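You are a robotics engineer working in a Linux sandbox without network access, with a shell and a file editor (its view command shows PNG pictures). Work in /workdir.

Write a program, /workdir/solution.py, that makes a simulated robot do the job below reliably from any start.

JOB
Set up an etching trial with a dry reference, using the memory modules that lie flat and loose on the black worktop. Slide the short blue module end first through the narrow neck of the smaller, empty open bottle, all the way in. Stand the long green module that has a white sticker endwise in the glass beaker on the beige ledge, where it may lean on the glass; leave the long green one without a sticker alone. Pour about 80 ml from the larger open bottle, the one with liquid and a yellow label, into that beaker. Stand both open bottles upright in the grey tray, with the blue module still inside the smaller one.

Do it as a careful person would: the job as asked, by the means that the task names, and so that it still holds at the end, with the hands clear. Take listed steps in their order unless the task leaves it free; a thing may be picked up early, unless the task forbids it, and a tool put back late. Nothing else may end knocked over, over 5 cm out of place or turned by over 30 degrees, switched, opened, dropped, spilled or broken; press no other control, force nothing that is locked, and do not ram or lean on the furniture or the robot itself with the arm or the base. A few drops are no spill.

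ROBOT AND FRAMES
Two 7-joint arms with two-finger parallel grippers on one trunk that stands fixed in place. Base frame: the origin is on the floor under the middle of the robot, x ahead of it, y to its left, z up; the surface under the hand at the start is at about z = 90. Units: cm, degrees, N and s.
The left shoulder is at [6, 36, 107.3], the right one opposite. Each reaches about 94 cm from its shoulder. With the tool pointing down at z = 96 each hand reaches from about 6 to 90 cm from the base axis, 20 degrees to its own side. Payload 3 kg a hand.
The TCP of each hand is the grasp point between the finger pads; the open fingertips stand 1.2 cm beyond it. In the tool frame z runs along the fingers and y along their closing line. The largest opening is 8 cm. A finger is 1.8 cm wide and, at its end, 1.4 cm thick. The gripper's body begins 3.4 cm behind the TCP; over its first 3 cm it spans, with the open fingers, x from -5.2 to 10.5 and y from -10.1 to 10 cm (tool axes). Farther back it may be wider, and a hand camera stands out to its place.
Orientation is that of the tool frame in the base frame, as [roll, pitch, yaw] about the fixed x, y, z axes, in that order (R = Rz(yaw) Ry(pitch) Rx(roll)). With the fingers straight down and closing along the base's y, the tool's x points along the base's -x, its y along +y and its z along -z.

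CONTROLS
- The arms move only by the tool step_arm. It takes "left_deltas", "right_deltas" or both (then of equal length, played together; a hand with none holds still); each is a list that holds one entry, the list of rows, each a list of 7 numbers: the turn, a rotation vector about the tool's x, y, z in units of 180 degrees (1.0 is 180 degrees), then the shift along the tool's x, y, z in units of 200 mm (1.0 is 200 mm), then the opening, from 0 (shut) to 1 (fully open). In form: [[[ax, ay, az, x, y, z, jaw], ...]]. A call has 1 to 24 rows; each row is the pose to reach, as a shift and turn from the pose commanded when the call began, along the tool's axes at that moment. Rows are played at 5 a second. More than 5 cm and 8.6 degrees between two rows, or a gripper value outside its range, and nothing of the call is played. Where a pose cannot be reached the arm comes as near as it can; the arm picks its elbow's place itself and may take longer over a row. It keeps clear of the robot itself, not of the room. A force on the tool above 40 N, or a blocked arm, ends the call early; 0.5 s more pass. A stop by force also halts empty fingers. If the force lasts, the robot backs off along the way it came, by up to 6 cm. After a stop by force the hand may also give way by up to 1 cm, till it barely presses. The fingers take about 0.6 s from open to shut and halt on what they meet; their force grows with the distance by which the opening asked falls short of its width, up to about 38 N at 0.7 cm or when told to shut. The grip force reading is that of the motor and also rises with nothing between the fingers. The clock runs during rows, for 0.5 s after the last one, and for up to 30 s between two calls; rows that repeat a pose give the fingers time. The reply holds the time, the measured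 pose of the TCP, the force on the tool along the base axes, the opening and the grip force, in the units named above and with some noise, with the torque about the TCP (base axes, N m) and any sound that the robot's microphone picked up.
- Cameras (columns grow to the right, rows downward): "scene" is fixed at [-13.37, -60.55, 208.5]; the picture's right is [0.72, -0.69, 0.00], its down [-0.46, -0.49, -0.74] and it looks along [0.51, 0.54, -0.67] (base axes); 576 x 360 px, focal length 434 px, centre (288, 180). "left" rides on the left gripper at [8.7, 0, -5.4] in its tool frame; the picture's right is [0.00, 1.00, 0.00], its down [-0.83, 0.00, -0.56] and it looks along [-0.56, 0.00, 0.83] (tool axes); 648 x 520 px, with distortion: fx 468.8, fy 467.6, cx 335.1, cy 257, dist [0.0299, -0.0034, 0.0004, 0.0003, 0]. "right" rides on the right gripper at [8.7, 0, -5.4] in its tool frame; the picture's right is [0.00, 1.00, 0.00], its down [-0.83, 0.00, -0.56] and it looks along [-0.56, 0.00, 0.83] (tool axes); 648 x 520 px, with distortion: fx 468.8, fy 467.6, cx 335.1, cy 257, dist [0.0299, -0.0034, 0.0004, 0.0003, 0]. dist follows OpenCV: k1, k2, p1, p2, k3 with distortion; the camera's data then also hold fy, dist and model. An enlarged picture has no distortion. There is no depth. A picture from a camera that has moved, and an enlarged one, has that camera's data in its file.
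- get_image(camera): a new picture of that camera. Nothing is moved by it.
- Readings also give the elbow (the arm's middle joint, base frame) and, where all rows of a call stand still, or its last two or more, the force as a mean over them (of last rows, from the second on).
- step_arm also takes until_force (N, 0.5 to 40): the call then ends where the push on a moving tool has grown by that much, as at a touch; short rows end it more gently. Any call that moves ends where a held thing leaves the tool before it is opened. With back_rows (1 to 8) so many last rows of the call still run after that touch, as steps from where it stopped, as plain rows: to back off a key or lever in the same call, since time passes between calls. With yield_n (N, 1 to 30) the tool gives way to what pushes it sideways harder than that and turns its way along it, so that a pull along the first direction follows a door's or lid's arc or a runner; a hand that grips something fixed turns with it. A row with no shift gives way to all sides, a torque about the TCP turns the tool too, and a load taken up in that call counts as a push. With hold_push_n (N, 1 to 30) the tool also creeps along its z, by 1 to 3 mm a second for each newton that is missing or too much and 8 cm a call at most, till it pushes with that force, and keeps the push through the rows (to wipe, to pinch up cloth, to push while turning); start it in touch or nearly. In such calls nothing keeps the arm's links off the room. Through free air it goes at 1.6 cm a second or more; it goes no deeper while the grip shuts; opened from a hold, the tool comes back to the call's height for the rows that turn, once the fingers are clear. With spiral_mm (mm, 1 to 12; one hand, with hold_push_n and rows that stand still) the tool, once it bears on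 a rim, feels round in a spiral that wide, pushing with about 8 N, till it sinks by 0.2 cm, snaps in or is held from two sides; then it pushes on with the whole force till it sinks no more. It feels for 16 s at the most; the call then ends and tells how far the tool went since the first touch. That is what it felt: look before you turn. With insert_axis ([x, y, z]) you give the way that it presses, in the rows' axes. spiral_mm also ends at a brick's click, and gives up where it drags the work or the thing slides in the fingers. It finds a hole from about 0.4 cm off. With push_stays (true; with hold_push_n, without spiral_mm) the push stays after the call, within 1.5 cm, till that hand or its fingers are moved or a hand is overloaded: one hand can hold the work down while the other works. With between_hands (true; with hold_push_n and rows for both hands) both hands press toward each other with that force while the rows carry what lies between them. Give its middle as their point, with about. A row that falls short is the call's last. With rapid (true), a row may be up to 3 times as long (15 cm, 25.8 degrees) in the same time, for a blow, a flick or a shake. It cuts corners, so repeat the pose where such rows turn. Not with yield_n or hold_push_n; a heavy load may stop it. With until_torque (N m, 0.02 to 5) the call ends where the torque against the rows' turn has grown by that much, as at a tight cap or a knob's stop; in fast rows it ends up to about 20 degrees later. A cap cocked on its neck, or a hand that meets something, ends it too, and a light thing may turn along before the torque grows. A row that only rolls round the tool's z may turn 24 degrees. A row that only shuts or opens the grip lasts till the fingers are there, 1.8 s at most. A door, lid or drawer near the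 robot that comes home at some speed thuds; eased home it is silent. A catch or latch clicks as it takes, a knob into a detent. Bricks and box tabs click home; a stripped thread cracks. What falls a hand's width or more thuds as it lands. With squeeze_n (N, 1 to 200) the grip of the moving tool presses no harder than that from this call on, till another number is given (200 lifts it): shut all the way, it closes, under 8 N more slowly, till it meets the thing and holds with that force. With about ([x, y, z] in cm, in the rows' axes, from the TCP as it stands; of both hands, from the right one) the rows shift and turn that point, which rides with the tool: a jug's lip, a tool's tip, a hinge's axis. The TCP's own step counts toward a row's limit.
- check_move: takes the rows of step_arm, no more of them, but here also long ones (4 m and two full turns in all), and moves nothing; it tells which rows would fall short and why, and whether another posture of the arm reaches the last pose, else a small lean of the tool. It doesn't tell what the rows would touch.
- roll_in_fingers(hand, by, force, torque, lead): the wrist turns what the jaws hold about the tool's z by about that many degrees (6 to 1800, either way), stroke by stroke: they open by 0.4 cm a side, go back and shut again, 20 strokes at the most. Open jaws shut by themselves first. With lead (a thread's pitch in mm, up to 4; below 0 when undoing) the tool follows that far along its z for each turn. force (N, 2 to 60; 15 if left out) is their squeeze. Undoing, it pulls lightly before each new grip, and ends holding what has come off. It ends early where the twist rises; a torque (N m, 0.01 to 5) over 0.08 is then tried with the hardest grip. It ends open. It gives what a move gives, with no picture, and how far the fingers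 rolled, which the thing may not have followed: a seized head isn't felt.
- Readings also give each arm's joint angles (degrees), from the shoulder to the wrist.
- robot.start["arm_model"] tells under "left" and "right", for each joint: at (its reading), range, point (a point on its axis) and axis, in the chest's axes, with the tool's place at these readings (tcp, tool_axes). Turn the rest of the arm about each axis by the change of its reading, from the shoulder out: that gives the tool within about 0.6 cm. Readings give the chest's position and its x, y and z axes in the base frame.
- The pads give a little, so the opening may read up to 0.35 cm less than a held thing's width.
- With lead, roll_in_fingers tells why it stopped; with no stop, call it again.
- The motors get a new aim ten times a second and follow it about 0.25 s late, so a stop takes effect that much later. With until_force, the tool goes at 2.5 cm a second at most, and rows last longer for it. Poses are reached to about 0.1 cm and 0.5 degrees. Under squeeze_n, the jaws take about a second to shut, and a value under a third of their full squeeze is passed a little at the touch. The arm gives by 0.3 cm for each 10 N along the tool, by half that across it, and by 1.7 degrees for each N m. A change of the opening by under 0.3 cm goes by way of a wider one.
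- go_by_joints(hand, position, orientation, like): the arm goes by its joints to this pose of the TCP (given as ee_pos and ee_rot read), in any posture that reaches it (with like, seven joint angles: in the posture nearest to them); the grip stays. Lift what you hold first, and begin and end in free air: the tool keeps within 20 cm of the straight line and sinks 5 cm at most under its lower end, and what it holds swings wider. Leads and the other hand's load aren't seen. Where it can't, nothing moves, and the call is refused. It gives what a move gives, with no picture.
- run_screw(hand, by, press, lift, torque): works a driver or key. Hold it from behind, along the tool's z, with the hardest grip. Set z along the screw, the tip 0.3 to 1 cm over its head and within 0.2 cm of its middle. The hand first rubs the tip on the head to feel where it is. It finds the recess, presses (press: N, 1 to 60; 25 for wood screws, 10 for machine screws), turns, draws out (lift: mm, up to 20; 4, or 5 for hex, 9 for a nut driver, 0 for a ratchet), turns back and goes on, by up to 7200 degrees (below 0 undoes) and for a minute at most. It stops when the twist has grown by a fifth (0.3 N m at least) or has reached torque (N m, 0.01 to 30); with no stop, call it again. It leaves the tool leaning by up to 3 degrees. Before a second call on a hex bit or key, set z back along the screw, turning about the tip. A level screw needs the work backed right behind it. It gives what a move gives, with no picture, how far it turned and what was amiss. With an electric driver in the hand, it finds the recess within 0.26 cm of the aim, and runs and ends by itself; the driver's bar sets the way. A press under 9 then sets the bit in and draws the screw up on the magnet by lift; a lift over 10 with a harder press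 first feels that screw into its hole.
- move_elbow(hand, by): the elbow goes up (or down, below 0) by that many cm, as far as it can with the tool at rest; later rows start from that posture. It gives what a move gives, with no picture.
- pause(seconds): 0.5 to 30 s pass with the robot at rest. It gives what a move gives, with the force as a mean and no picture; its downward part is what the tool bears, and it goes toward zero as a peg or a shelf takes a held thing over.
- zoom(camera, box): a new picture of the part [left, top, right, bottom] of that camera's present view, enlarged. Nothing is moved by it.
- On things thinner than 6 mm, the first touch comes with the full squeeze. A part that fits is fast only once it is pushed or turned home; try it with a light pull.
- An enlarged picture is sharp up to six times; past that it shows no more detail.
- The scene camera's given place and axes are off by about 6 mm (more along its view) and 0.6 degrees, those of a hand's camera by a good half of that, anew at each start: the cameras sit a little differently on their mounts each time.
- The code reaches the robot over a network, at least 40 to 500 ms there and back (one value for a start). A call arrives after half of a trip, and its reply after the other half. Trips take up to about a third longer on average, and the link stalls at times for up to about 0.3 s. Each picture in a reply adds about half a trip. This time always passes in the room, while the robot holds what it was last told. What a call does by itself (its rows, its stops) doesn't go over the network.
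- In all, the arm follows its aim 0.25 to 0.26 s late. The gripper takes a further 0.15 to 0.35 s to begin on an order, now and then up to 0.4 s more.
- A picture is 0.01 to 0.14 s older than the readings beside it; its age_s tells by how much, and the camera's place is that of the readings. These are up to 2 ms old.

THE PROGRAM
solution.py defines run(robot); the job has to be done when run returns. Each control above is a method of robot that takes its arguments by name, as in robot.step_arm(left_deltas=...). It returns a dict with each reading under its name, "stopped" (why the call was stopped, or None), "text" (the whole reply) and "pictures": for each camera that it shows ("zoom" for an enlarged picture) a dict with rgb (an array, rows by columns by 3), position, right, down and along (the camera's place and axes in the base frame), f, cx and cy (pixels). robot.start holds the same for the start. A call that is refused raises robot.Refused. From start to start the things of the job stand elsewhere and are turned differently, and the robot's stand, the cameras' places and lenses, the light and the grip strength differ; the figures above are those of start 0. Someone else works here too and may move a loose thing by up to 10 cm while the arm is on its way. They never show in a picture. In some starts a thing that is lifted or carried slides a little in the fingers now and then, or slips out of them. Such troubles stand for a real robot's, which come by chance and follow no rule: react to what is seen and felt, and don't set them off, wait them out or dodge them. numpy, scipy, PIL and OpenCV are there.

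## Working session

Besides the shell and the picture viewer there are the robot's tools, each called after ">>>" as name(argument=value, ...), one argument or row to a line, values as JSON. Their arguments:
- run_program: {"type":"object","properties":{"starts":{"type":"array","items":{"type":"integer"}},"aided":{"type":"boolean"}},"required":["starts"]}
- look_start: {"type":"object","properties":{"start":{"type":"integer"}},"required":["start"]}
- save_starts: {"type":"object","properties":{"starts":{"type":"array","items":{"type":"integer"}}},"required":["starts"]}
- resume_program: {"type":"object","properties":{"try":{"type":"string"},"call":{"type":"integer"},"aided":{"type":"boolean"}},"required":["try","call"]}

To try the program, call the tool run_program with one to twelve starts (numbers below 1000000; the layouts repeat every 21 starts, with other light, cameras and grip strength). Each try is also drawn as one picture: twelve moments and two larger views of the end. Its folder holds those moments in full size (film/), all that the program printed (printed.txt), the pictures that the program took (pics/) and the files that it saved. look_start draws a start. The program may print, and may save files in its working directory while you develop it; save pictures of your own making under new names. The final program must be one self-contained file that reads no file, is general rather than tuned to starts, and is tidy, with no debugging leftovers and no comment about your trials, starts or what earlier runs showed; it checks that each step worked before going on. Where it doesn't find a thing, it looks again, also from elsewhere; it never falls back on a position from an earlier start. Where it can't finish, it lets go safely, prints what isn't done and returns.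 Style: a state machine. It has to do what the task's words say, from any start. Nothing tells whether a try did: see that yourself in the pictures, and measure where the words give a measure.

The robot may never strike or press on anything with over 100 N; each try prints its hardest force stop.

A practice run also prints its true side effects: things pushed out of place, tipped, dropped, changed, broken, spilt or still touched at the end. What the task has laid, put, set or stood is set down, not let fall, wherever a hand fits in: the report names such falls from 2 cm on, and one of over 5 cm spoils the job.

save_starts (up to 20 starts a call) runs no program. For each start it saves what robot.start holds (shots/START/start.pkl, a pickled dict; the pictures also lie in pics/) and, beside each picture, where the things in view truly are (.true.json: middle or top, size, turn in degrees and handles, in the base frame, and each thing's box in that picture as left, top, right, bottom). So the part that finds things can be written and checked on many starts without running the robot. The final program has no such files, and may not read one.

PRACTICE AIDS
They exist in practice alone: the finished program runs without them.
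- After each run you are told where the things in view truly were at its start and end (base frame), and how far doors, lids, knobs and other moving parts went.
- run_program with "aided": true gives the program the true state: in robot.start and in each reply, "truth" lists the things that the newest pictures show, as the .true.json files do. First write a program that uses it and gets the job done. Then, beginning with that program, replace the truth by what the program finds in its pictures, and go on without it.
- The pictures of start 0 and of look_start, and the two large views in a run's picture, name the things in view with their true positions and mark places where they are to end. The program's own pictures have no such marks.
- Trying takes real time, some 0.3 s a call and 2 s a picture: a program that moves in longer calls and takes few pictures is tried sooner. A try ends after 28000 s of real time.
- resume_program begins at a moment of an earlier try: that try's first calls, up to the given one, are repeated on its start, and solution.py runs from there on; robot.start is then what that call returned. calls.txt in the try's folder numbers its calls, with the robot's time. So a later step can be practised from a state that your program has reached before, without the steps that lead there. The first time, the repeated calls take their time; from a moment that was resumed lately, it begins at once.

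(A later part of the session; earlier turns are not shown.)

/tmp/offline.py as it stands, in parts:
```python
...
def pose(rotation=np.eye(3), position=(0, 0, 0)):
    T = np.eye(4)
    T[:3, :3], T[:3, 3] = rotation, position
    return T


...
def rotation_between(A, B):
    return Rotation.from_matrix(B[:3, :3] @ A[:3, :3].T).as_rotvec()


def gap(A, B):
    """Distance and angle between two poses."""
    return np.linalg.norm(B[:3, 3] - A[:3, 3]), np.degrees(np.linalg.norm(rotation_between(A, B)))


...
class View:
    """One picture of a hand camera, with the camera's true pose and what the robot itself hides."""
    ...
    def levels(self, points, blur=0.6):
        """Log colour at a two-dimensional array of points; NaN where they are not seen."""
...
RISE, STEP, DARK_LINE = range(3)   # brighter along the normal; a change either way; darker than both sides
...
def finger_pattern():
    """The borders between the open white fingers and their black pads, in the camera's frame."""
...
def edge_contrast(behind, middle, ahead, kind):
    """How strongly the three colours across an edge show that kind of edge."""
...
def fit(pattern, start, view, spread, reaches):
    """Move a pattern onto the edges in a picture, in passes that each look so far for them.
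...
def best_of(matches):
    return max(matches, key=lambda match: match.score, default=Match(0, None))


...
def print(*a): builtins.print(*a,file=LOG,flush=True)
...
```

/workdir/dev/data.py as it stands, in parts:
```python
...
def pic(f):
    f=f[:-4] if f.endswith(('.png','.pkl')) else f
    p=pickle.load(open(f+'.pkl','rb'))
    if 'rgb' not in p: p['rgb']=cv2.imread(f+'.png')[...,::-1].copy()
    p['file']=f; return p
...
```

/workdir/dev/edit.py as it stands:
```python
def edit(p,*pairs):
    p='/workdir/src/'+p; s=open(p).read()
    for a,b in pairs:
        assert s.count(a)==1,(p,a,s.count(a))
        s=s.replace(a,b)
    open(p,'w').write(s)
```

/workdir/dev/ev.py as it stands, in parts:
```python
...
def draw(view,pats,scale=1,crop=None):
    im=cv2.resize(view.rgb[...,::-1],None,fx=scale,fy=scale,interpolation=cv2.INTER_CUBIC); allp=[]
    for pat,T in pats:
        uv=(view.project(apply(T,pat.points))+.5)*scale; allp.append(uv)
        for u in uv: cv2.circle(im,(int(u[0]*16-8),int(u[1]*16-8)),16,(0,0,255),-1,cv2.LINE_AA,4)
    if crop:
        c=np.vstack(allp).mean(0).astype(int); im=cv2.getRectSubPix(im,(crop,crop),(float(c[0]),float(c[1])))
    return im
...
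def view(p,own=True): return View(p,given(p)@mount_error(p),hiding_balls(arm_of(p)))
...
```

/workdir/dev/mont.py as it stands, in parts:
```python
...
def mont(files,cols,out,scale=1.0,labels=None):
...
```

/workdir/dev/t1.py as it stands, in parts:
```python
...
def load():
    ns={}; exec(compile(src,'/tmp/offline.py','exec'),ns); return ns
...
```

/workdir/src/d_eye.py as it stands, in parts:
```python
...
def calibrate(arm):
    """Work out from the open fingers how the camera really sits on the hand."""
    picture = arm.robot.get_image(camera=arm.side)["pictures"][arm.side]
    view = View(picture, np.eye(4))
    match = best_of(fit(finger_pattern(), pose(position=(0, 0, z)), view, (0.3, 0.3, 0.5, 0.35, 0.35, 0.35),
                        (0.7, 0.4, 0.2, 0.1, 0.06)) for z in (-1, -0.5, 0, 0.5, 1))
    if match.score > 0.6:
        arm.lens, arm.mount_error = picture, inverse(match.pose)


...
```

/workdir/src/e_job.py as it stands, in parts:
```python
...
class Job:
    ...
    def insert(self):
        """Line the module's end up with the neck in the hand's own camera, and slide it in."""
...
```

```bash
cd /workdir; sed -n '/== pick_module/,$p' runs/026_start313/log.txt | cut -c1-210 | sed -n 91,150p; ls runs/026_start313/v | grep png | tr '\n' ' '; cat dev/mont.py dev/ev.py
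```

```text
  69 go_b l  t 122.1  [53.08, -22.83, 119.43] F [-0.7, -0.4, -0.2] open 2.88 q [79, 24, -32, 82, 2, 51, -12] dev 3 
  70 go_b l  t 123.9  [42.16, -32.35, 112.91] F [0.0, -0.1, -0.1] open 2.88 q [66, 30, -8, 73, 19, 59, -52] dev 1 
  71 go_b l  t 125.8  [31.96, -37.89, 116.44] F [-0.7, -1.1, 0.4] open 2.88 q [48, 37, 22, 65, 33, 66, -88] dev 1 
  72 go_b l  t 127.4  [44.34, -29.23, 112.77] F [-1.1, 0.7, 0.9] open 2.88 q [35, 53, 25, 45, 36, 93, -97] dev 0 
  73 step l  t 128.8  [44.57, -29.24, 108.87] F [0.4, -1.0, 0.4] open 2.88 q [34, 52, 25, 51, 37, 89, -101]  
  74 get_image left
  module 0.99 [-0.   -0.06 -0.17] [ 0.35 -0.56  0.07]
  error [-1.82  0.01  0.03] 0.9017066490682412
  75 step l {'until_force': 4} t 131.1  [44.55, -29.2, 106.97] F [-0.4, -0.5, 0.3] open 2.88 q [34, 52, 24, 53, 36, 87, -102]  
  76 get_image left
  module 0.99 [-0.   -0.03  0.05] [ 0.26 -0.03 -0.04]
  near neck 0.00 False
INSERT: the sample is not where it was
== recover real 282
  77 step l  t 133.1  [44.53, -29.14, 112.91] F [0.3, -0.8, -1.4] open 2.88 q [35, 53, 26, 44, 35, 93, -96]  
== survey real 285
  78 go_b r  t 135.7  [36.75, -43.56, 122.08] F [0.1, -0.2, 0.3] open 7.98 q [-22, -34, -18, 137, 41, 102, 49] dev 0 
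  79 get_image right
  still sample 0.85 0.04
== insert real 293
  80 go_b r  t 138.4  [33.04, -68.17, 127.28] F [-0.6, -0.1, -0.4] open 7.98 q [-22, -26, -21, 113, -9, 91, 93] dev 1 
  81 go_b l  t 140.4  [42.63, -33.9, 115.83] F [-0.5, 0.5, 0.4] open 2.88 q [34, 35, 27, 74, 48, 57, -90] dev 0 
  82 go_b l  t 142.2  [42.81, -27.45, 112.82] F [0.3, -0.1, -0.9] open 2.88 q [35, 17, 27, 105, 62, 21, -83] dev 2 
  83 step l  t 143.5  [42.81, -27.55, 108.86] F [0.8, 0.4, 0.2] open 2.88 q [34, 20, 29, 105, 67, 18, -91]  
  84 get_image left
  module 0.99 [ 0.06 -0.02  0.06] [-0.04  0.92 -0.06]
  error [-1.91 -0.02 -0.  ] 0.9682870978900048
  85 step l {'until_force': 4} t 145.8  [42.68, -27.52, 106.9] F [-0.2, 0.6, -0.3] open 2.88 q [32, 22, 32, 105, 74, 16, -98]  
  86 get_image left
  module 0.99 [-0.01  0.05  0.  ] [-0.26 -0.14 -0.04]
  near neck 0.00 False
INSERT: the sample is not where it was
== recover real 318
  87 step l  t 147.8  [42.7, -27.58, 112.81] F [-0.9, -0.3, -0.1] open 2.88 q [34, 17, 29, 105, 65, 20, -86]  
== survey real 323
  88 go_b r  t 150.2  [36.82, -43.56, 122.06] F [0.4, 0.0, 0.1] open 7.98 q [-21, -34, -18, 137, 41, 102, 49] dev 0 
  89 get_image right
  still sample 0.88 0.02
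== insert real 330
  90 go_b r  t 152.9  [32.98, -68.23, 127.35] F [0.2, -1.0, 0.0] open 7.98 q [-22, -26, -21, 113, -9, 91, 94] dev 1 
  91 go_b l  t 154.1  [42.64, -27.52, 112.72] F [-0.3, 0.3, -0.1] open 2.88 q [34, 17, 29, 105, 64, 20, -85] dev 1 
  92 step l  t 155.5 STOP stopped in row 3 (left hand): the held thing left the tool; the commanded pose is now the measured one [42.62, -27.53, 110.06] F [0.3, -1.0, -0.5] open 0.0 q [33, 19, 30, 105, 68, 18, 
INSERT: the left arm stopped: stopped in row 3 (left hand): the held thing left the tool; the commanded pose is now the measured one
== recover real 340
  93 step l  t 157.3  [42.67, -27.52, 110.03] F [0.8, -0.5, 0.4] open 4.61 q [33, 19, 30, 105, 68, 18, -90]  
  94 step l  t 158.4  [42.72, -27.46, 112.33] F [-0.2, 0.4, -0.3] open 4.61 q [33, 17, 29, 105, 64, 20, -86]  
== confirm real 344
  95 get_image left
  module 0.00 [-1.14  0.    0.51] [  0. -30.  -0.]
  96 go_b l  t 162.9  [36.43, -17.86, 130.13] F [-0.8, -0.2, 0.0] open 4.61 q [28, -6, 23, 105, 50, 59, -29] dev 6 
  97 go_b l  t 165.2  [26.95, 2.77, 140.37] F [-0.2, -0.7, -0.1] open 4.61 q [34, -30, 4, 104, 33, 98, 28] dev 1 
  98 zoom left
  module 0.45 [ 0.99  0.13 -0.47] [  2.01 -33.9    0.56]
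  99 go_b l  t 169.5  [46.09, 18.21, 127.5] F [-0.6, 0.7, 0.0] open 4.61 q [26, -6, -24, 105, 49, 116, -8] dev 1 
  100 zoom left
  module 0.41 [ 0.57 -0.24 -1.04] [ -0.06 -34.89  -0.12]
  101 go_b l  t 174.5  [54.64, 14.97, 126.67] F [-0.5, -0.7, 0.9] open 4.61 q [29, -3, -20, 99, 41, 94, -77] dev 4 
  102 go_b l  t 177.1  [62.61, 11.77, 129.93] F [0.4, 1.0, -0.6] open 4.61 q [31, 0, -17, 94, 34, 72, -146] dev 8 
  103 zoom left
  module 0.48 [ 1.52 -0.21 -0.51] [ -2.22 -25.79   0.61]
001_orient_l.png 002_orient_r.png 003_orient_l.png 004_orient_r.png 008_survey_l.png 009_survey_r.png 010_survey_lz.png 011_survey_lz.png 012_survey_rz.png 013_survey_rz.png 014_survey_rz.png 027_pick_module_l.png 029_pick_module_l.png 034_pick_module_l.png 040_insert_l.png 042_insert_l.png 044_insert_l.png 047_survey_r.png 048_survey_rz.png 052_insert_l.png 054_insert_l.png 057_survey_r.png 062_insert_l.png 064_insert_l.png 067_survey_r.png 074_insert_l.png 076_insert_l.png 079_survey_r.png 084_insert_l.png 086_insert_l.png 089_survey_r.png 095_confirm_l.png 098_confirm_lz.png 100_confirm_lz.png 103_confirm_lz.png 109_survey_l.png 110_survey_r.png 111_survey_lz.png 112_survey_lz.png 113_survey_lz.png 114_survey_lz.png 117_survey_r.png 120_survey_r.png 123_survey_r.png 125_survey_r.png 132_survey_l.png 134_survey_l.png 135_survey_lz.png 139_survey_r.png 142_survey_r.png 146_survey_l.png 149_survey_l.png import cv2,numpy as np,sys
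def mont(files,cols,out,scale=1.0,labels=None):
    ims=[cv2.imread(f) if isinstance(f,str) else f for f in files]
    h=max(i.shape[0] for i in ims); w=max(i.shape[1] for i in ims)
    rows=(len(ims)+cols-1)//cols
    M=np.zeros((rows*h,cols*w,3),np.uint8)
    for k,i in enumerate(ims):
        i=i.copy()
        if labels: cv2.putText(i,str(labels[k]),(5,20),0,0.7,(0,0,255),2)
        M[k//cols*h:k//cols*h+i.shape[0],k%cols*w:k%cols*w+i.shape[1]]=i
    if scale!=1: M=cv2.resize(M,None,fx=scale,fy=scale,interpolation=cv2.INTER_AREA if scale<1 else cv2.INTER_CUBIC)
    cv2.imwrite(out,M)
if __name__=='__main__':
    for c in ['left','right','scene']:
        for j,r in enumerate([range(0,6),range(6,12),range(12,18),range(18,24)]):
            mont([f'shots/{s}/pics/000_{c}.png' for s in r],3,f'viz/{c}{j}.png',1,list(r))
import sys,glob,pickle,json,time; sys.path.insert(0,'/workdir/dev')
src=''.join(open('/workdir/'+f).read() for f in 'src/a_core.py src/b_arm.py src/c_move.py src/d_eye.py'.split())
open('/tmp/eye_all.py','w').write(src); exec(compile(src,'/tmp/eye_all.py','exec'))
from data import pic,num
from mont import mont
np.set_printoptions(precision=2, suppress=True, linewidth=200)
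NAMES=dict(blue='laptop memory module',green='memory module',sample='sample bottle',etchant='etchant bottle',beaker='lab beaker',tray="laptop tray",plain="plain")
def given(p): return pose(Rotation.from_matrix(np.column_stack([p[a] for a in ("right","down","along")])).as_matrix(),p["position"])
def draw(view,pats,scale=1,crop=None):
    im=cv2.resize(view.rgb[...,::-1],None,fx=scale,fy=scale,interpolation=cv2.INTER_CUBIC); allp=[]
    for pat,T in pats:
        uv=(view.project(apply(T,pat.points))+.5)*scale; allp.append(uv)
        for u in uv: cv2.circle(im,(int(u[0]*16-8),int(u[1]*16-8)),16,(0,0,255),-1,cv2.LINE_AA,4)
    if crop:
        c=np.vstack(allp).mean(0).astype(int); im=cv2.getRectSubPix(im,(crop,crop),(float(c[0]),float(c[1])))
    return im
import re,os
_cal={}
def mount_error(p):
    run=re.search(r'runs/([^/]+)',p['file']).group(1); side=side_of(p); key=(run.split('_')[1],side)
    if key not in _cal:
        if 'mount' in p and np.abs(p['mount']-np.eye(4)).max()>0: return p['mount']
        n=key[0][5:]; f=f'/workdir/shots/{n}/start.pkl'
        v=View(pickle.load(open(f,'rb'))['pictures'][side],np.eye(4)); P=finger_pattern()
        m=max((fit(P,pose(position=(0,0,z)),v,[.3,.3,.5,.35,.35,.35],(.7,.4,.2,.1,.06)) for z in (-1,-.5,0,.5,1)),key=lambda m:m.score)
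        _cal[key]=inverse(m.pose)
    return _cal[key]
def side_of(p): return p.get('side') or min(p['T'],key=lambda s:np.linalg.norm(p['T'][s][:3,3]-p['position']))
_start=pickle.load(open('/workdir/shots/0/start.pkl','rb'))
class FA:
    def __init__(s,p,side):
        s.T=p['T'][side]; s.opening=p['opening'] if side==side_of(p) else 8; s.chain=Chain(_start,side); s.side=side
        s.posture=p['q'][side] if 'q' in p else np.array([0,0,0,10,0,0,0.]); g=p.get('grips',{}).get(side); s.grip=g and Grip(*g)
    def balls(s): return tool_balls(s.opening,s.grip)
def arm_of(p):
    side=side_of(p); a=FA(p,side); a.other=FA(p,'left' if side=='right' else 'right'); return a
def view(p,own=True): return View(p,given(p)@mount_error(p),hiding_balls(arm_of(p)))
def true_pose(p,name):
    t=p['truth'][NAMES[name]]; c=np.array(t['centre'],float)
    if name in GLASS:
        b=heading(t['yaw'])*0
        if name=='beaker': c=c-heading(t['yaw'])*(-0.13)*0
        return pose(position=[c[0],c[1],t['foot_top_z'][0]])
    if name=='tray': return pose(spin(UP,t['yaw']),[c[0],c[1],TABLE])
    return pose(spin(UP,t['yaw']+180),c)
def true_corner(p): return np.array(p['truth']['column stand']['centre'][:2])-[98.9,21.9]+[63.2,-43.5]
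```

```bash
cd /workdir; python -c "
import sys; sys.path.insert(0,'dev')
from mont import mont
d='runs/026_start313/v/'
n=['029_pick_module_l','034_pick_module_l','042_insert_l','054_insert_l','064_insert_l','076_insert_l']
mont([d+x+'.png' for x in n],3,'viz/a.png',0.9,n)"
```

```text
(no output)
```

View /workdir/viz/a.png

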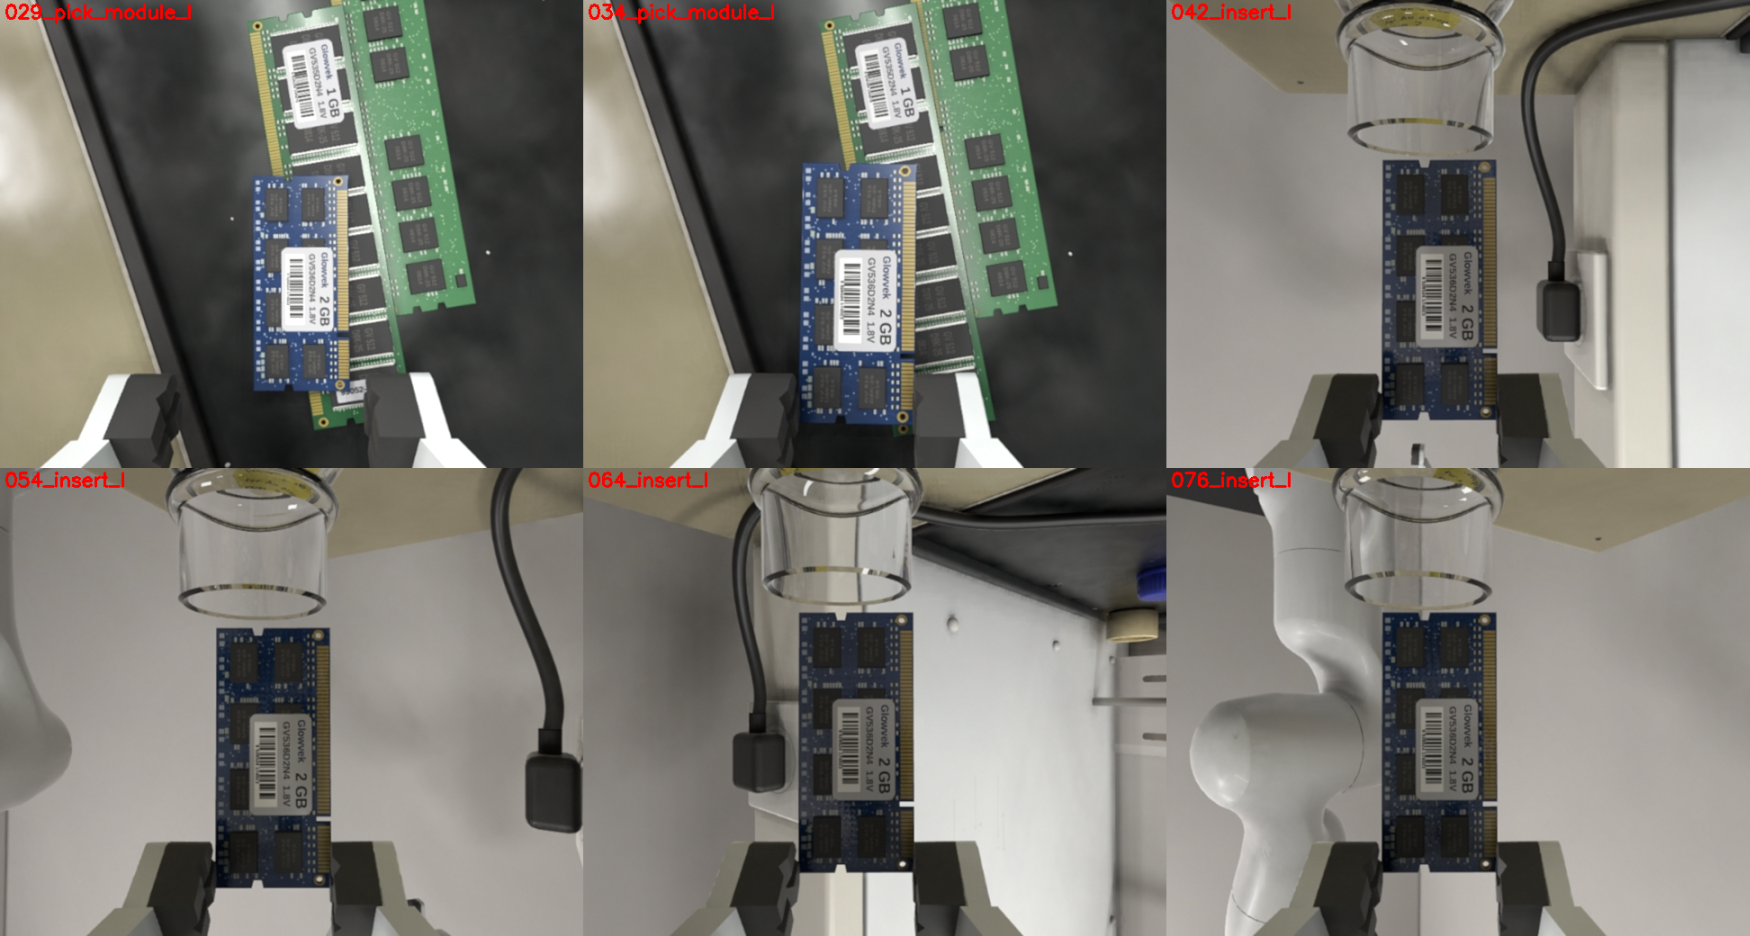

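```bash
cd /workdir; cat > /tmp/c.py <<'EOF'
import sys; sys.path.insert(0,'dev')
from ev import *
P=finger_pattern()
ims=[]
for f in ['001_orient_l','002_orient_r','008_survey_l']:
    p=pic('/workdir/runs/026_start313/v/'+f+'.pkl'); v=View(p,np.eye(4))
    ms=[fit(P,pose(position=(0,0,z)),v,(0.3, 0.3, 0.5, 0.35, 0.35, 0.35),(0.7, 0.4, 0.2, 0.1, 0.06)) for z in (-1,-.5,0,.5,1)]
    for m in ms: print(f,'%.2f'%m.score,m.pose[:3,3],np.degrees(rotation_between(np.eye(4),m.pose)))
    m=best_of(ms); ims.append(draw(v,[(P,m.pose)],2)[700:])
mont(ims,1,'viz/a.png')
for d in sorted(glob.glob('runs/02[2-6]_*')):
    fs=sorted(glob.glob(d+'/v/*survey_[lr].pkl'))[:2]; line=d[5:]
    for f in fs:
        p=pickle.load(open(f,'rb')); M=p['mount']; line+='  %s %s %s'%(p['side'][0],M[:3,3],np.degrees(rotation_between(np.eye(4),M)))
    print(line)
EOF
OMP_NUM_THREADS=1 python /tmp/c.py
```

```text
001_orient_l 0.62 [-0.07  0.09 -0.92] [-0.04  0.01  0.17]
001_orient_l 0.65 [-0.12  0.01 -0.68] [-0.08 -0.05 -0.04]
001_orient_l 0.65 [-0.14  0.01 -0.65] [-0.08 -0.11 -0.2 ]
001_orient_l 0.44 [-0.15 -0.39  0.05] [-0.05 -0.01 -0.13]
001_orient_l 0.49 [-0.68  0.14  0.72] [-0.05 -0.15  0.16]
002_orient_r 0.73 [ 0.15 -0.14 -0.23] [ 0.02 -0.19 -0.35]
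002_orient_r 0.73 [ 0.15 -0.14 -0.22] [-0.   -0.21 -0.36]
002_orient_r 0.98 [-0.28  0.2   0.51] [ 0.03 -0.18 -0.18]
002_orient_r 0.97 [-0.28  0.2   0.51] [-0.   -0.17 -0.16]
002_orient_r 0.98 [-0.28  0.19  0.51] [-0.01 -0.18 -0.17]
008_survey_l 0.36 [-0.22 -0.18 -0.05] [0.09 0.04 0.3 ]
008_survey_l 0.43 [-0.27 -0.22  0.04] [ 0.09 -0.18 -0.4 ]
008_survey_l 0.47 [-0.39 -0.16  0.26] [ 0.07 -0.18 -0.41]
008_survey_l 0.47 [-0.39 -0.17  0.27] [ 0.03 -0.17 -0.41]
008_survey_l 0.41 [-0.55 -0.09  0.6 ] [ 0.   -0.27 -0.4 ]
022_start211  l [ 0.12 -0.25 -0.64] [ 0.08 -0.    0.07]  r [-0.23  0.01 -0.02] [-0.07  0.02  0.13]
022_start213  l [0.02 0.11 0.28] [-0.06 -0.2  -0.3 ]  r [ 0.04 -0.26  0.08] [ 0.04 -0.02 -0.03]
022_start214  l [-0.33  0.18 -0.46] [ 0.   -0.23 -0.13]  r [ 0.06 -0.24  0.74] [0.07 0.06 0.08]
022_start217  r [ 0.02  0.21 -0.46] [-0.19  0.08  0.03]  l [-0.15 -0.08  0.06] [0.04 0.02 0.1 ]
022_start219  l [-0.3   0.23 -0.13] [ 0.02 -0.02  0.01]  r [ 0.08 -0.08 -0.02] [-0.04  0.06 -0.15]
022_start221  r [0.02 0.05 0.71] [-0.07  0.11  0.1 ]  l [-0.14  0.08 -0.3 ] [ 0.03 -0.04  0.04]
022_start223  l [-0.04  0.15 -0.16] [-0.08  0.02 -0.13]  r [-0.1  -0.19  1.12] [0.08 0.22 0.79]
022_start224  r [-0.05  0.15 -0.12] [-0.    0.13  0.41]  l [0.14 0.12 0.73] [0.03 0.06 0.21]
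022_start226  l [ 0.04 -0.07  0.34] [0.03 0.14 0.35]  r [ 0.11 -0.23  0.25] [ 0.09  0.05 -0.16]
022_start227  r [-0.03 -0.12 -0.8 ] [ 0.05 -0.07  0.03]  l [0.13 0.12 0.24] [-0.02 -0.13 -0.05]
023_start214  l [-0.33  0.17 -0.46] [-0.01 -0.23 -0.13]  r [ 0.06 -0.24  0.74] [0.08 0.05 0.07]
023_start226  l [ 0.04 -0.08  0.34] [0.01 0.14 0.36]  r [ 0.12 -0.23  0.25] [ 0.09  0.04 -0.17]
023_start231  l [-0.01 -0.02 -0.42] [-0.07  0.07 -0.02]  r [-0.05 -0.16  0.26] [ 0.06 -0.15 -0.21]
023_start233  l [ 0.17 -0.1  -0.11] [0.05 0.16 0.12]  r [-0.11  0.18  0.13] [-0.06 -0.06 -0.13]
023_start236  r [0.04 0.05 0.69] [-0.04  0.15  0.21]  l [-0.27  0.21 -0.29] [-0.03 -0.06 -0.05]
023_start237  r [ 0.31 -0.17 -0.51] [ 0.   -0.01  0.01]  l [ 0.   -0.02 -0.04] [ 0.03 -0.04  0.  ]
023_start239  r [-0.16 -0.08 -0.59] [-0.    0.06  0.33]  l [-0.38  0.    0.52] [ 0.02 -0.15 -0.05]
023_start241  r [ 0.26 -0.17 -0.35] [0.03 0.13 0.  ]  l [ 0.07 -0.18 -0.85] [-0.07 -0.01  0.17]
023_start243  l [-0.17  0.13 -0.28] [-0.05 -0.07 -0.22]  r [0.15 0.1  0.01] [-0.03  0.02  0.12]
023_start246  l [-0.51  0.24 -0.58] [-0.   -0.15  0.25]  r [-0.26  0.    0.45] [-0.01 -0.14 -0.05]
023_start249  l [-0.1  -0.01 -0.09] [ 0.02 -0.05 -0.07]  r [-0.04 -0.19  0.14] [ 0.03 -0.14 -0.12]
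023_start251  l [-0.16  0.29 -0.17] [-0.01 -0.03  0.09]  r [0.28 0.12 0.  ] [-0.01  0.09  0.08]
024_start125  l [0.15 0.12 0.32] [-0.06 -0.04  0.  ]  r [-0.29 -0.31 -0.5 ] [ 0.02 -0.1   0.19]
024_start231  l [-0.01 -0.02 -0.42] [-0.07  0.07 -0.02]  r [-0.05 -0.16  0.26] [ 0.05 -0.15 -0.21]
024_start239  r [-0.15 -0.08 -0.59] [-0.02  0.04  0.35]  l [-0.38  0.    0.52] [ 0.02 -0.15 -0.05]
024_start251  l [-0.16  0.29 -0.17] [-0.04 -0.03  0.1 ]  r [0.28 0.12 0.01] [-0.05  0.1   0.07]
025_start239  r [-0.16 -0.08 -0.59] [-0.    0.05  0.34]  l [-0.38  0.    0.52] [ 0.01 -0.16 -0.06]
025_start302  l [-0.49 -0.1  -0.02] [ 0.05 -0.14  0.11]  r [-0.01  0.14 -0.69] [-0.09  0.15  0.23]
025_start304  r [ 0.14 -0.05 -0.41] [-0.04  0.16  0.1 ]  l [-0.07  0.02  0.  ] [0.06 0.06 0.03]
025_start307  r [-0.28 -0.   -0.32] [-0.1   0.01  0.11]  l [-0.05 -0.18  0.9 ] [ 0.07 -0.06 -0.09]
026_start125  l [0.15 0.12 0.32] [-0.05 -0.03  0.01]  r [-0.29 -0.31 -0.5 ] [ 0.02 -0.1   0.18]
026_start214  l [-0.33  0.18 -0.46] [-0.   -0.23 -0.13]  r [ 0.06 -0.24  0.74] [0.06 0.05 0.07]
026_start231  l [-0.02 -0.02 -0.42] [-0.05  0.08 -0.02]  r [-0.05 -0.16  0.26] [ 0.06 -0.14 -0.21]
026_start239  r [-0.16 -0.08 -0.59] [-0.    0.06  0.34]  l [-0.38  0.    0.52] [ 0.   -0.16 -0.05]
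026_start311  r [ 0.39  0.09 -0.19] [-0.01  0.14  0.17]  l [-0.02 -0.37  0.09] [ 0.04 -0.09  0.05]
026_start313  l [ 0.14 -0.01  0.65] [0.08 0.11 0.2 ]  r [ 0.28 -0.2  -0.51] [-0.03  0.18  0.18]
026_start316  l [ 0.08 -0.34 -0.47] [ 0.06 -0.08 -0.05]  r [ 0.18 -0.05 -0.85] [-0.03  0.09  0.17]
026_start318  l [-0.04  0.04 -0.2 ] [0.04 0.18 0.11]  r [ 0.02 -0.37 -0.32] [0.04 0.03 0.19]
026_start320  r [ 0.2  -0.04  0.33] [0.03 0.08 0.21]  l [-0.2   0.15 -0.31] [-0.04 -0.1   0.06]
026_start322  l [-0.15 -0.08 -0.7 ] [ 0.04  0.04 -0.28]  r [-0.13 -0.2   0.28] [ 0.03 -0.06  0.21]
```

View /workdir/viz/a.png

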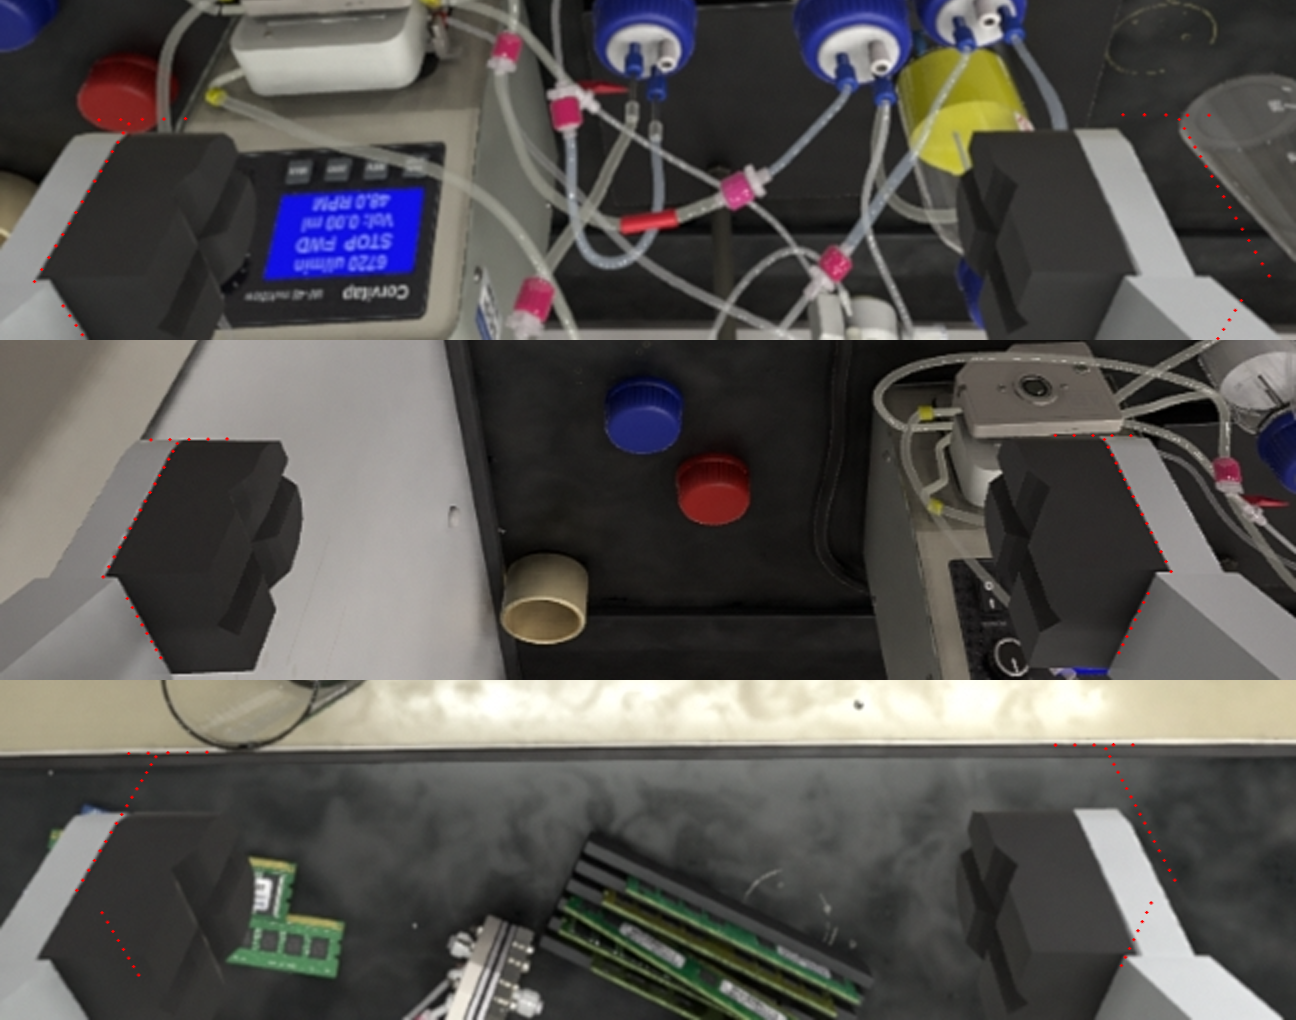

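```bash
cd /workdir; cat > /tmp/c.py <<'EOF'
import sys; sys.path.insert(0,'dev')
from ev import *
P=finger_pattern(); SP=(0.3, 0.3, 0.5, 0.35, 0.35, 0.35)
def old(v): return best_of(fit(P,pose(position=(0,0,z)),v,SP,(0.7, 0.4, 0.2, 0.1, 0.06)) for z in (-1,-.5,0,.5,1))
def new(v):
    offs=np.array(list(product(np.arange(-1.2,1.21,.1),np.arange(-1.2,1.21,.1),np.arange(-2,2.01,.2))))
    across=np.cross(P.points,P.tangents); across/=np.linalg.norm(across,axis=1,keepdims=True)*np.copysign(1,(across*P.normals).sum(1))[:,None]
    pts=offs[:,None]+P.points
    behind,ahead=(v.levels(pts+side*across,3) for side in (-.1,.1))
    c=np.where(P.kinds==RISE,edge_contrast(behind,None,ahead,RISE),edge_contrast(behind,None,ahead,STEP))
    s=np.nan_to_num(np.clip(c/0.8,-1,1)).mean(1)
    o=offs[np.argsort(-s)[:5]]
    return best_of(fit(P,pose(position=x),v,SP,(0.2, 0.1, 0.06)) for x in o),o[0]
fs=[]; seen=set()
for d in sorted(glob.glob('runs/0*'))[::-1]:
    n=d.split('_')[1]
    if n in seen: continue
    g=sorted(glob.glob(d+'/v/00[12]_orient_[lr].pkl'))
    if g: seen.add(n); fs+=g
fs.append('runs/026_start313/v/008_survey_l.pkl')
for f in fs:
    p=pic('/workdir/'+f); v=View(p,np.eye(4)); a=old(v); t0=time.time(); b,o=new(v)
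    if a.score<.93 or b.score<.93 or gap(a.pose,b.pose)[0]>.03: print(f[5:],'old %.2f new %.2f d %.2f %.2f'%(a.score,b.score,*gap(a.pose,b.pose)),b.pose[:3,3],np.degrees(rotation_between(np.eye(4),b.pose)),o,'%.1fs'%(time.time()-t0))
print(len(fs))
EOF
OMP_NUM_THREADS=1 timeout 550 python -u /tmp/c.py
```

```text
026_start313/v/001_orient_l.pkl old 0.65 new 0.99 d 1.15 0.14 [-0.72  0.45  0.24] [-0.04 -0.07 -0.07] [-0.7  0.4  0.2] 0.6s
026_start239/v/001_orient_l.pkl old 0.92 new 0.93 d 0.02 0.10 [ 0.4  -0.   -0.52] [-0.01  0.06  0.08] [ 0.4  0.  -0.4] 0.5s
026_start214/v/002_orient_r.pkl old 0.90 new 0.91 d 0.01 0.07 [-0.07  0.25 -0.75] [-0.01 -0.01 -0.05] [-0.1  0.2 -0.6] 0.5s
026_start125/v/002_orient_r.pkl old 0.97 new 0.97 d 0.03 0.15 [0.32 0.32 0.49] [ 0.01 -0.02 -0.09] [0.3 0.4 0.6] 0.5s
023_start246/v/001_orient_l.pkl old 0.96 new 0.96 d 0.04 0.17 [ 0.55 -0.26  0.58] [-0.05  0.   -0.19] [ 0.6 -0.2  0.6] 0.4s
022_start223/v/002_orient_r.pkl old 0.93 new 0.97 d 0.12 0.81 [ 0.15  0.26 -1.21] [ 0.05 -0.03 -0.01] [ 0.1  0.3 -1.2] 0.7s
026_start313/v/008_survey_l.pkl old 0.47 new 0.94 d 0.69 0.39 [-0.71  0.45  0.24] [-0.01 -0.1  -0.03] [-0.7  0.4  0.2] 0.6s
81
```

```bash
cd /workdir; cat > /tmp/ed.py <<'EOF'
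import sys; sys.path.insert(0,'dev')
from edit import edit
edit('d_eye.py',
('''    view = View(picture, np.eye(4))
    match = best_of(fit(finger_pattern(), pose(position=(0, 0, z)), view, (0.3, 0.3, 0.5, 0.35, 0.35, 0.35),
                        (0.7, 0.4, 0.2, 0.1, 0.06)) for z in (-1, -0.5, 0, 0.5, 1))
    if match.score > 0.6:
''','''    view, fingers = View(picture, np.eye(4)), finger_pattern()
    shifts = np.array(list(product(np.linspace(-1.2, 1.2, 25), np.linspace(-1.2, 1.2, 25), np.linspace(-2, 2, 21))))
    pads, whites = (view.levels(shifts[:, None] + (fingers.points + side * fingers.normals)[fingers.kinds == RISE], 3)
                    for side in (-0.1, 0.1))
    contrasts = np.clip(whites - pads, -0.8, 0.8).mean((1, 2))
    match = best_of(fit(fingers, pose(position=shift), view, (0.3, 0.3, 0.5, 0.35, 0.35, 0.35), (0.2, 0.1, 0.06))
                    for shift in shifts[np.argsort(-contrasts)[:8]])
    if match.score > 0.8:
'''))
EOF
python /tmp/ed.py; cat > /tmp/c.py <<'EOF'
import sys; sys.path.insert(0,'dev')
from ev import *
fs=sorted(glob.glob('runs/02[2-6]_*/v/00[12]_orient_[lr].pkl'))+sorted(glob.glob('runs/026_*/v/*_survey_[lr].pkl'))[::4]
class R:
    def __init__(s,p): s.p=p
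    def get_image(s,camera): return dict(pictures={camera:s.p})
class A: pass
sc=[]
_b=best_of
def best_of(m):
    r=_b(m); sc.append(r.score); return r
for f in fs:
    p=pic('/workdir/'+f)
    if p['opening']<7.9: continue
    a=A(); a.side=p['side']; a.robot=R(p); a.lens=None; calibrate(a)
    ref=[q for q in (pickle.load(open(g,'rb')) for g in sorted(glob.glob(os.path.dirname(f)+'/*survey_%s.pkl'%p['side'][0]))[:1])]
    if a.lens is None or sc[-1]<.9 or (ref and gap(ref[0]['mount'],a.mount_error)[0]>.06): print(f,'%.2f'%sc[-1],a.lens and np.round(gap(ref[0]['mount'],a.mount_error),2))
print(len(sc),np.percentile(sc,[0,10,50]))
EOF
sed -i 's/^_b=best_of/import ev; _b=best_of/; s/^for f in fs:/ev.best_of=best_of\nfor f in fs:/' /tmp/c.py; OMP_NUM_THREADS=1 timeout 550 python -u /tmp/c.py
awk '/== pick_bottle/{n++} n>=2' runs/026_start318/log.txt | cut -c1-220 | head -70
```

```text
runs/022_start214/v/002_orient_r.pkl 0.53 None
runs/022_start223/v/002_orient_r.pkl 0.40 None
runs/023_start214/v/002_orient_r.pkl 0.53 None
runs/023_start239/v/001_orient_l.pkl 0.85 [0.99 0.27]
runs/024_start239/v/001_orient_l.pkl 0.85 [0.99 0.27]
runs/025_start239/v/001_orient_l.pkl 0.88 [0.98 0.13]
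runs/025_start307/v/001_orient_l.pkl 0.75 None
runs/026_start214/v/002_orient_r.pkl 0.54 None
runs/026_start239/v/001_orient_l.pkl 0.88 [0.99 0.15]
runs/026_start311/v/001_orient_l.pkl 0.71 None
runs/026_start313/v/001_orient_l.pkl 0.99 [1.15 0.14]
runs/026_start125/v/071_survey_r.pkl 0.94 [0.06 0.31]
runs/026_start214/v/009_survey_r.pkl 0.62 None
runs/026_start239/v/175_survey_l.pkl 0.82 [1.03 0.23]
runs/026_start318/v/296_survey_l.pkl 0.95 [0.06 0.28]
117 [0.4  0.91 0.96]
== pick_bottle real 1398
  173 go_b l  t 559.9  [43.61, 50.15, 128.69] F [0.1, 0.5, 0.1] open 8.02 q [26, -17, -39, 98, -6, 114, -6] dev 0 
  174 go_b l  t 562.3  [33.06, 68.18, 127.31] F [-0.1, 0.4, -0.4] open 8.02 q [0, -32, -36, 113, -18, 94, -33] dev 2 
  175 go_b r  t 564.5  [38.73, -26.32, 129.94] F [-1.0, 0.9, 0.2] open 4.66 q [-5, -20, 17, 102, 2, 121, 60] dev 1 
  176 go_b r  t 566.2  [30.04, -29.67, 134.38] F [0.4, 0.2, -0.7] open 4.66 q [-7, -48, 22, 118, -12, 110, 95] dev 1 
  177 go_b r  t 568.8  [24.68, -56.66, 131.97] F [-0.5, 0.1, -0.2] open 4.66 q [-38, -34, -1, 112, -10, 118, 89] dev 0 
  178 go_b r  t 571.1  [32.98, -68.14, 127.36] F [1.0, -0.1, 0.9] open 4.66 q [-50, -24, 0, 114, 0, 90, 85] dev 0 
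  179 go_b r  t 603.0  [27.16, -51.95, 138.74] F [0.1, 0.4, -1.3] open 4.66 q [-37, -44, 21, 120, -40, 110, 92] dev 1 
  180 go_b r  t 605.0  [31.4, -21.5, 114.73] F [0.7, 0.6, -0.1] open 4.66 q [0, -38, 26, 137, 5, 98, 48] dev 1 
  181 go_b r  t 606.8  [43.4, -28.73, 107.35] F [1.1, -0.2, -0.6] open 4.66 q [-3, -30, 13, 148, 8, 62, 64] dev 0 
  182 step r  t 608.1  [43.27, -28.64, 104.38] F [0.3, 0.7, -0.3] open 7.99 q [-3, -29, 14, 151, 7, 57, 65]  
  183 get_image right
  near sample 0.80 [-0.07  0.01  0.02]
  184 step r  t 610.5  [42.41, -27.12, 102.38] F [0.4, 0.1, -0.2] open 7.99 q [-2, -28, 16, 153, 9, 54, 67]  
  185 get_image right
  near sample 0.80 [-0.01  0.01 -0.01]
  186 step r {'until_force': 4} t 613.8  [42.36, -27.0, 98.36] F [0.8, 0.9, 0.6] open 7.99 q [-2, -24, 16, 157, 9, 47, 66]  
  187 step r  t 615.9  [42.35, -27.0, 98.36] F [0.1, 0.4, 0.0] open 4.06 q [-2, -24, 16, 157, 9, 47, 66]  
  188 step r  t 617.8  [42.34, -26.97, 100.3] F [0.1, 0.3, -0.9] open 4.06 q [-2, -26, 16, 155, 9, 51, 66]  
== stow real 1506
  189 go_b l  t 623.2  [52.05, 41.89, 127.51] F [0.3, 0.6, -0.1] open 8.02 q [44, -27, -42, 109, -11, 86, -80] dev 2 
  190 go_b l  t 626.2  [47.83, 7.1, 128.2] F [0.3, 0.2, -0.1] open 8.02 q [90, -23, -48, 106, -6, 80, -126] dev 3 
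  191 zoom left
  near tray 0.79 [-0.43 -0.14  0.  ]
  192 step r  t 630.6 STOP stopped in row 14 (right hand): the held thing left the tool; the commanded pose is now the measured one [41.82, -27.22, 113.82] F [-0.6, 0.1, -0.1] open 0.0 q [-2, -35, 13, 142, 8, 73, 66]  ['
STOW: the right arm stopped: stopped in row 14 (right hand): the held thing left the tool; the commanded pose is now the measured one
== recover real 1529
  193 step r  t 632.6  [41.83, -27.21, 113.83] F [0.2, 0.2, 0.6] open 7.95 q [-2, -35, 13, 142, 8, 73, 66]  
== survey real 1531
  194 go_b l  t 635.7  [44.31, 21.22, 130.08] F [0.5, 0.2, -0.8] open 8.02 q [47, -17, -24, 100, 2, 108, -44] dev 0 
  195 go_b l  t 638.1  [38.84, 23.27, 133.26] F [-0.7, 0.0, 0.0] open 8.02 q [15, -14, 0, 93, 9, 128, 19] dev 1 
  196 go_b r  t 640.3  [43.24, -24.47, 126.04] F [-0.4, -1.5, -0.3] open 7.95 q [-43, -31, 43, 109, 17, 107, 32] dev 3 
  197 go_b r  t 642.5  [43.77, -20.68, 132.72] F [0.6, 0.5, -0.4] open 7.95 q [-88, -27, 78, 76, 26, 142, -2] dev 3 
  198 get_image left
  199 get_image right
  still tray 0.97 0.77
  200 zoom left
  find tray 0.97 0.99 [27.74 -6.98]
  still etchant 0.80 0.24
  still beaker 0.75 0.58
  still sample 0.19 10.30
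  201 go_b l  t 656.7  [37.49, 58.16, 129.94] F [-0.6, 0.8, 0.2] open 8.02 q [2, -19, -29, 100, -6, 115, -10] dev 0 
  202 go_b l  t 658.2  [33.01, 68.11, 127.29] F [0.9, 0.6, 0.6] open 8.02 q [0, -31, -36, 113, -18, 94, -33] dev 2 
  203 go_b r  t 660.2  [46.44, -20.7, 129.5] F [-0.2, 0.5, -0.3] open 7.95 q [-65, -11, 75, 85, 12, 124, -15] dev 3 
  204 go_b r  t 661.9  [48.16, -24.26, 126.22] F [-0.7, -0.9, 0.2] open 7.95 q [-50, 4, 73, 87, -12, 124, -40] dev 2 
  205 go_b r  t 663.6  [53.11, -23.09, 123.58] F [-0.9, -0.2, -0.1] open 7.95 q [-27, 21, 67, 80, -36, 130, -66] dev 3 
  206 get_image right
  still sample 0.20 6.69
  207 go_b r  t 667.8  [41.93, -12.26, 121.82] F [0.6, -0.1, 0.9] open 7.95 q [-15, 6, 70, 101, -42, 126, -41] dev 0 
  208 get_image right
  still sample 0.17 5.08
  209 go_b r  t 672.0  [33.56, 8.58, 123.54] F [-0.5, 0.1, -0.4] open 7.95 q [24, -5, 47, 104, -37, 91, -113] dev 5 
  210 get_image right
  still sample 0.17 9.83
  211 go_b r  t 677.3  [28.2, -18.08, 122.72] F [0.2, 0.3, 0.6] open 7.95 q [33, -36, 25, 133, -29, 108, -32] dev 0 
  212 get_image right
  still sample 0.19 9.18
  213 zoom right
  find sample 0.49 0.42 [ 68.08 -14.03]
  214 zoom right
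  find sample 0.40 0.42 [ 67.83 -13.83]
  215 go_b r  t 681.5  [36.73, -26.9, 135.94] F [0.8, 0.2, -0.6] open 7.95 q [27, -41, 8, 120, -32, 99, -26] dev 1 
  216 go_b r  t 684.6  [30.65, -62.54, 152.51] F [-0.5, -0.1, -1.0] open 7.95 q [-22, -43, -15, 103, -2, 75, -3] dev 0 
  217 go_b r  t 686.8  [32.96, -68.11, 127.34] F [-0.6, -0.8, -0.1] open 7.95 q [-22, -26, -21, 113, -9, 91, 4] dev 1 
  218 go_b l  t 689.8  [47.67, 23.93, 124.44] F [0.8, 0.2, 0.0] open 8.02 q [30, -4, -7, 96, -14, 116, -74] dev 1 
  219 get_image left
  still sample 0.00 0.00
  220 zoom left
  find sample 0.42 0.12 [54.18  6.66]
  221 go_b l  t 694.1  [47.75, 48.83, 124.39] F [-0.6, -0.1, 0.6] open 8.02 q [-1, -11, -3, 106, -25, 104, -101] dev 0 
```

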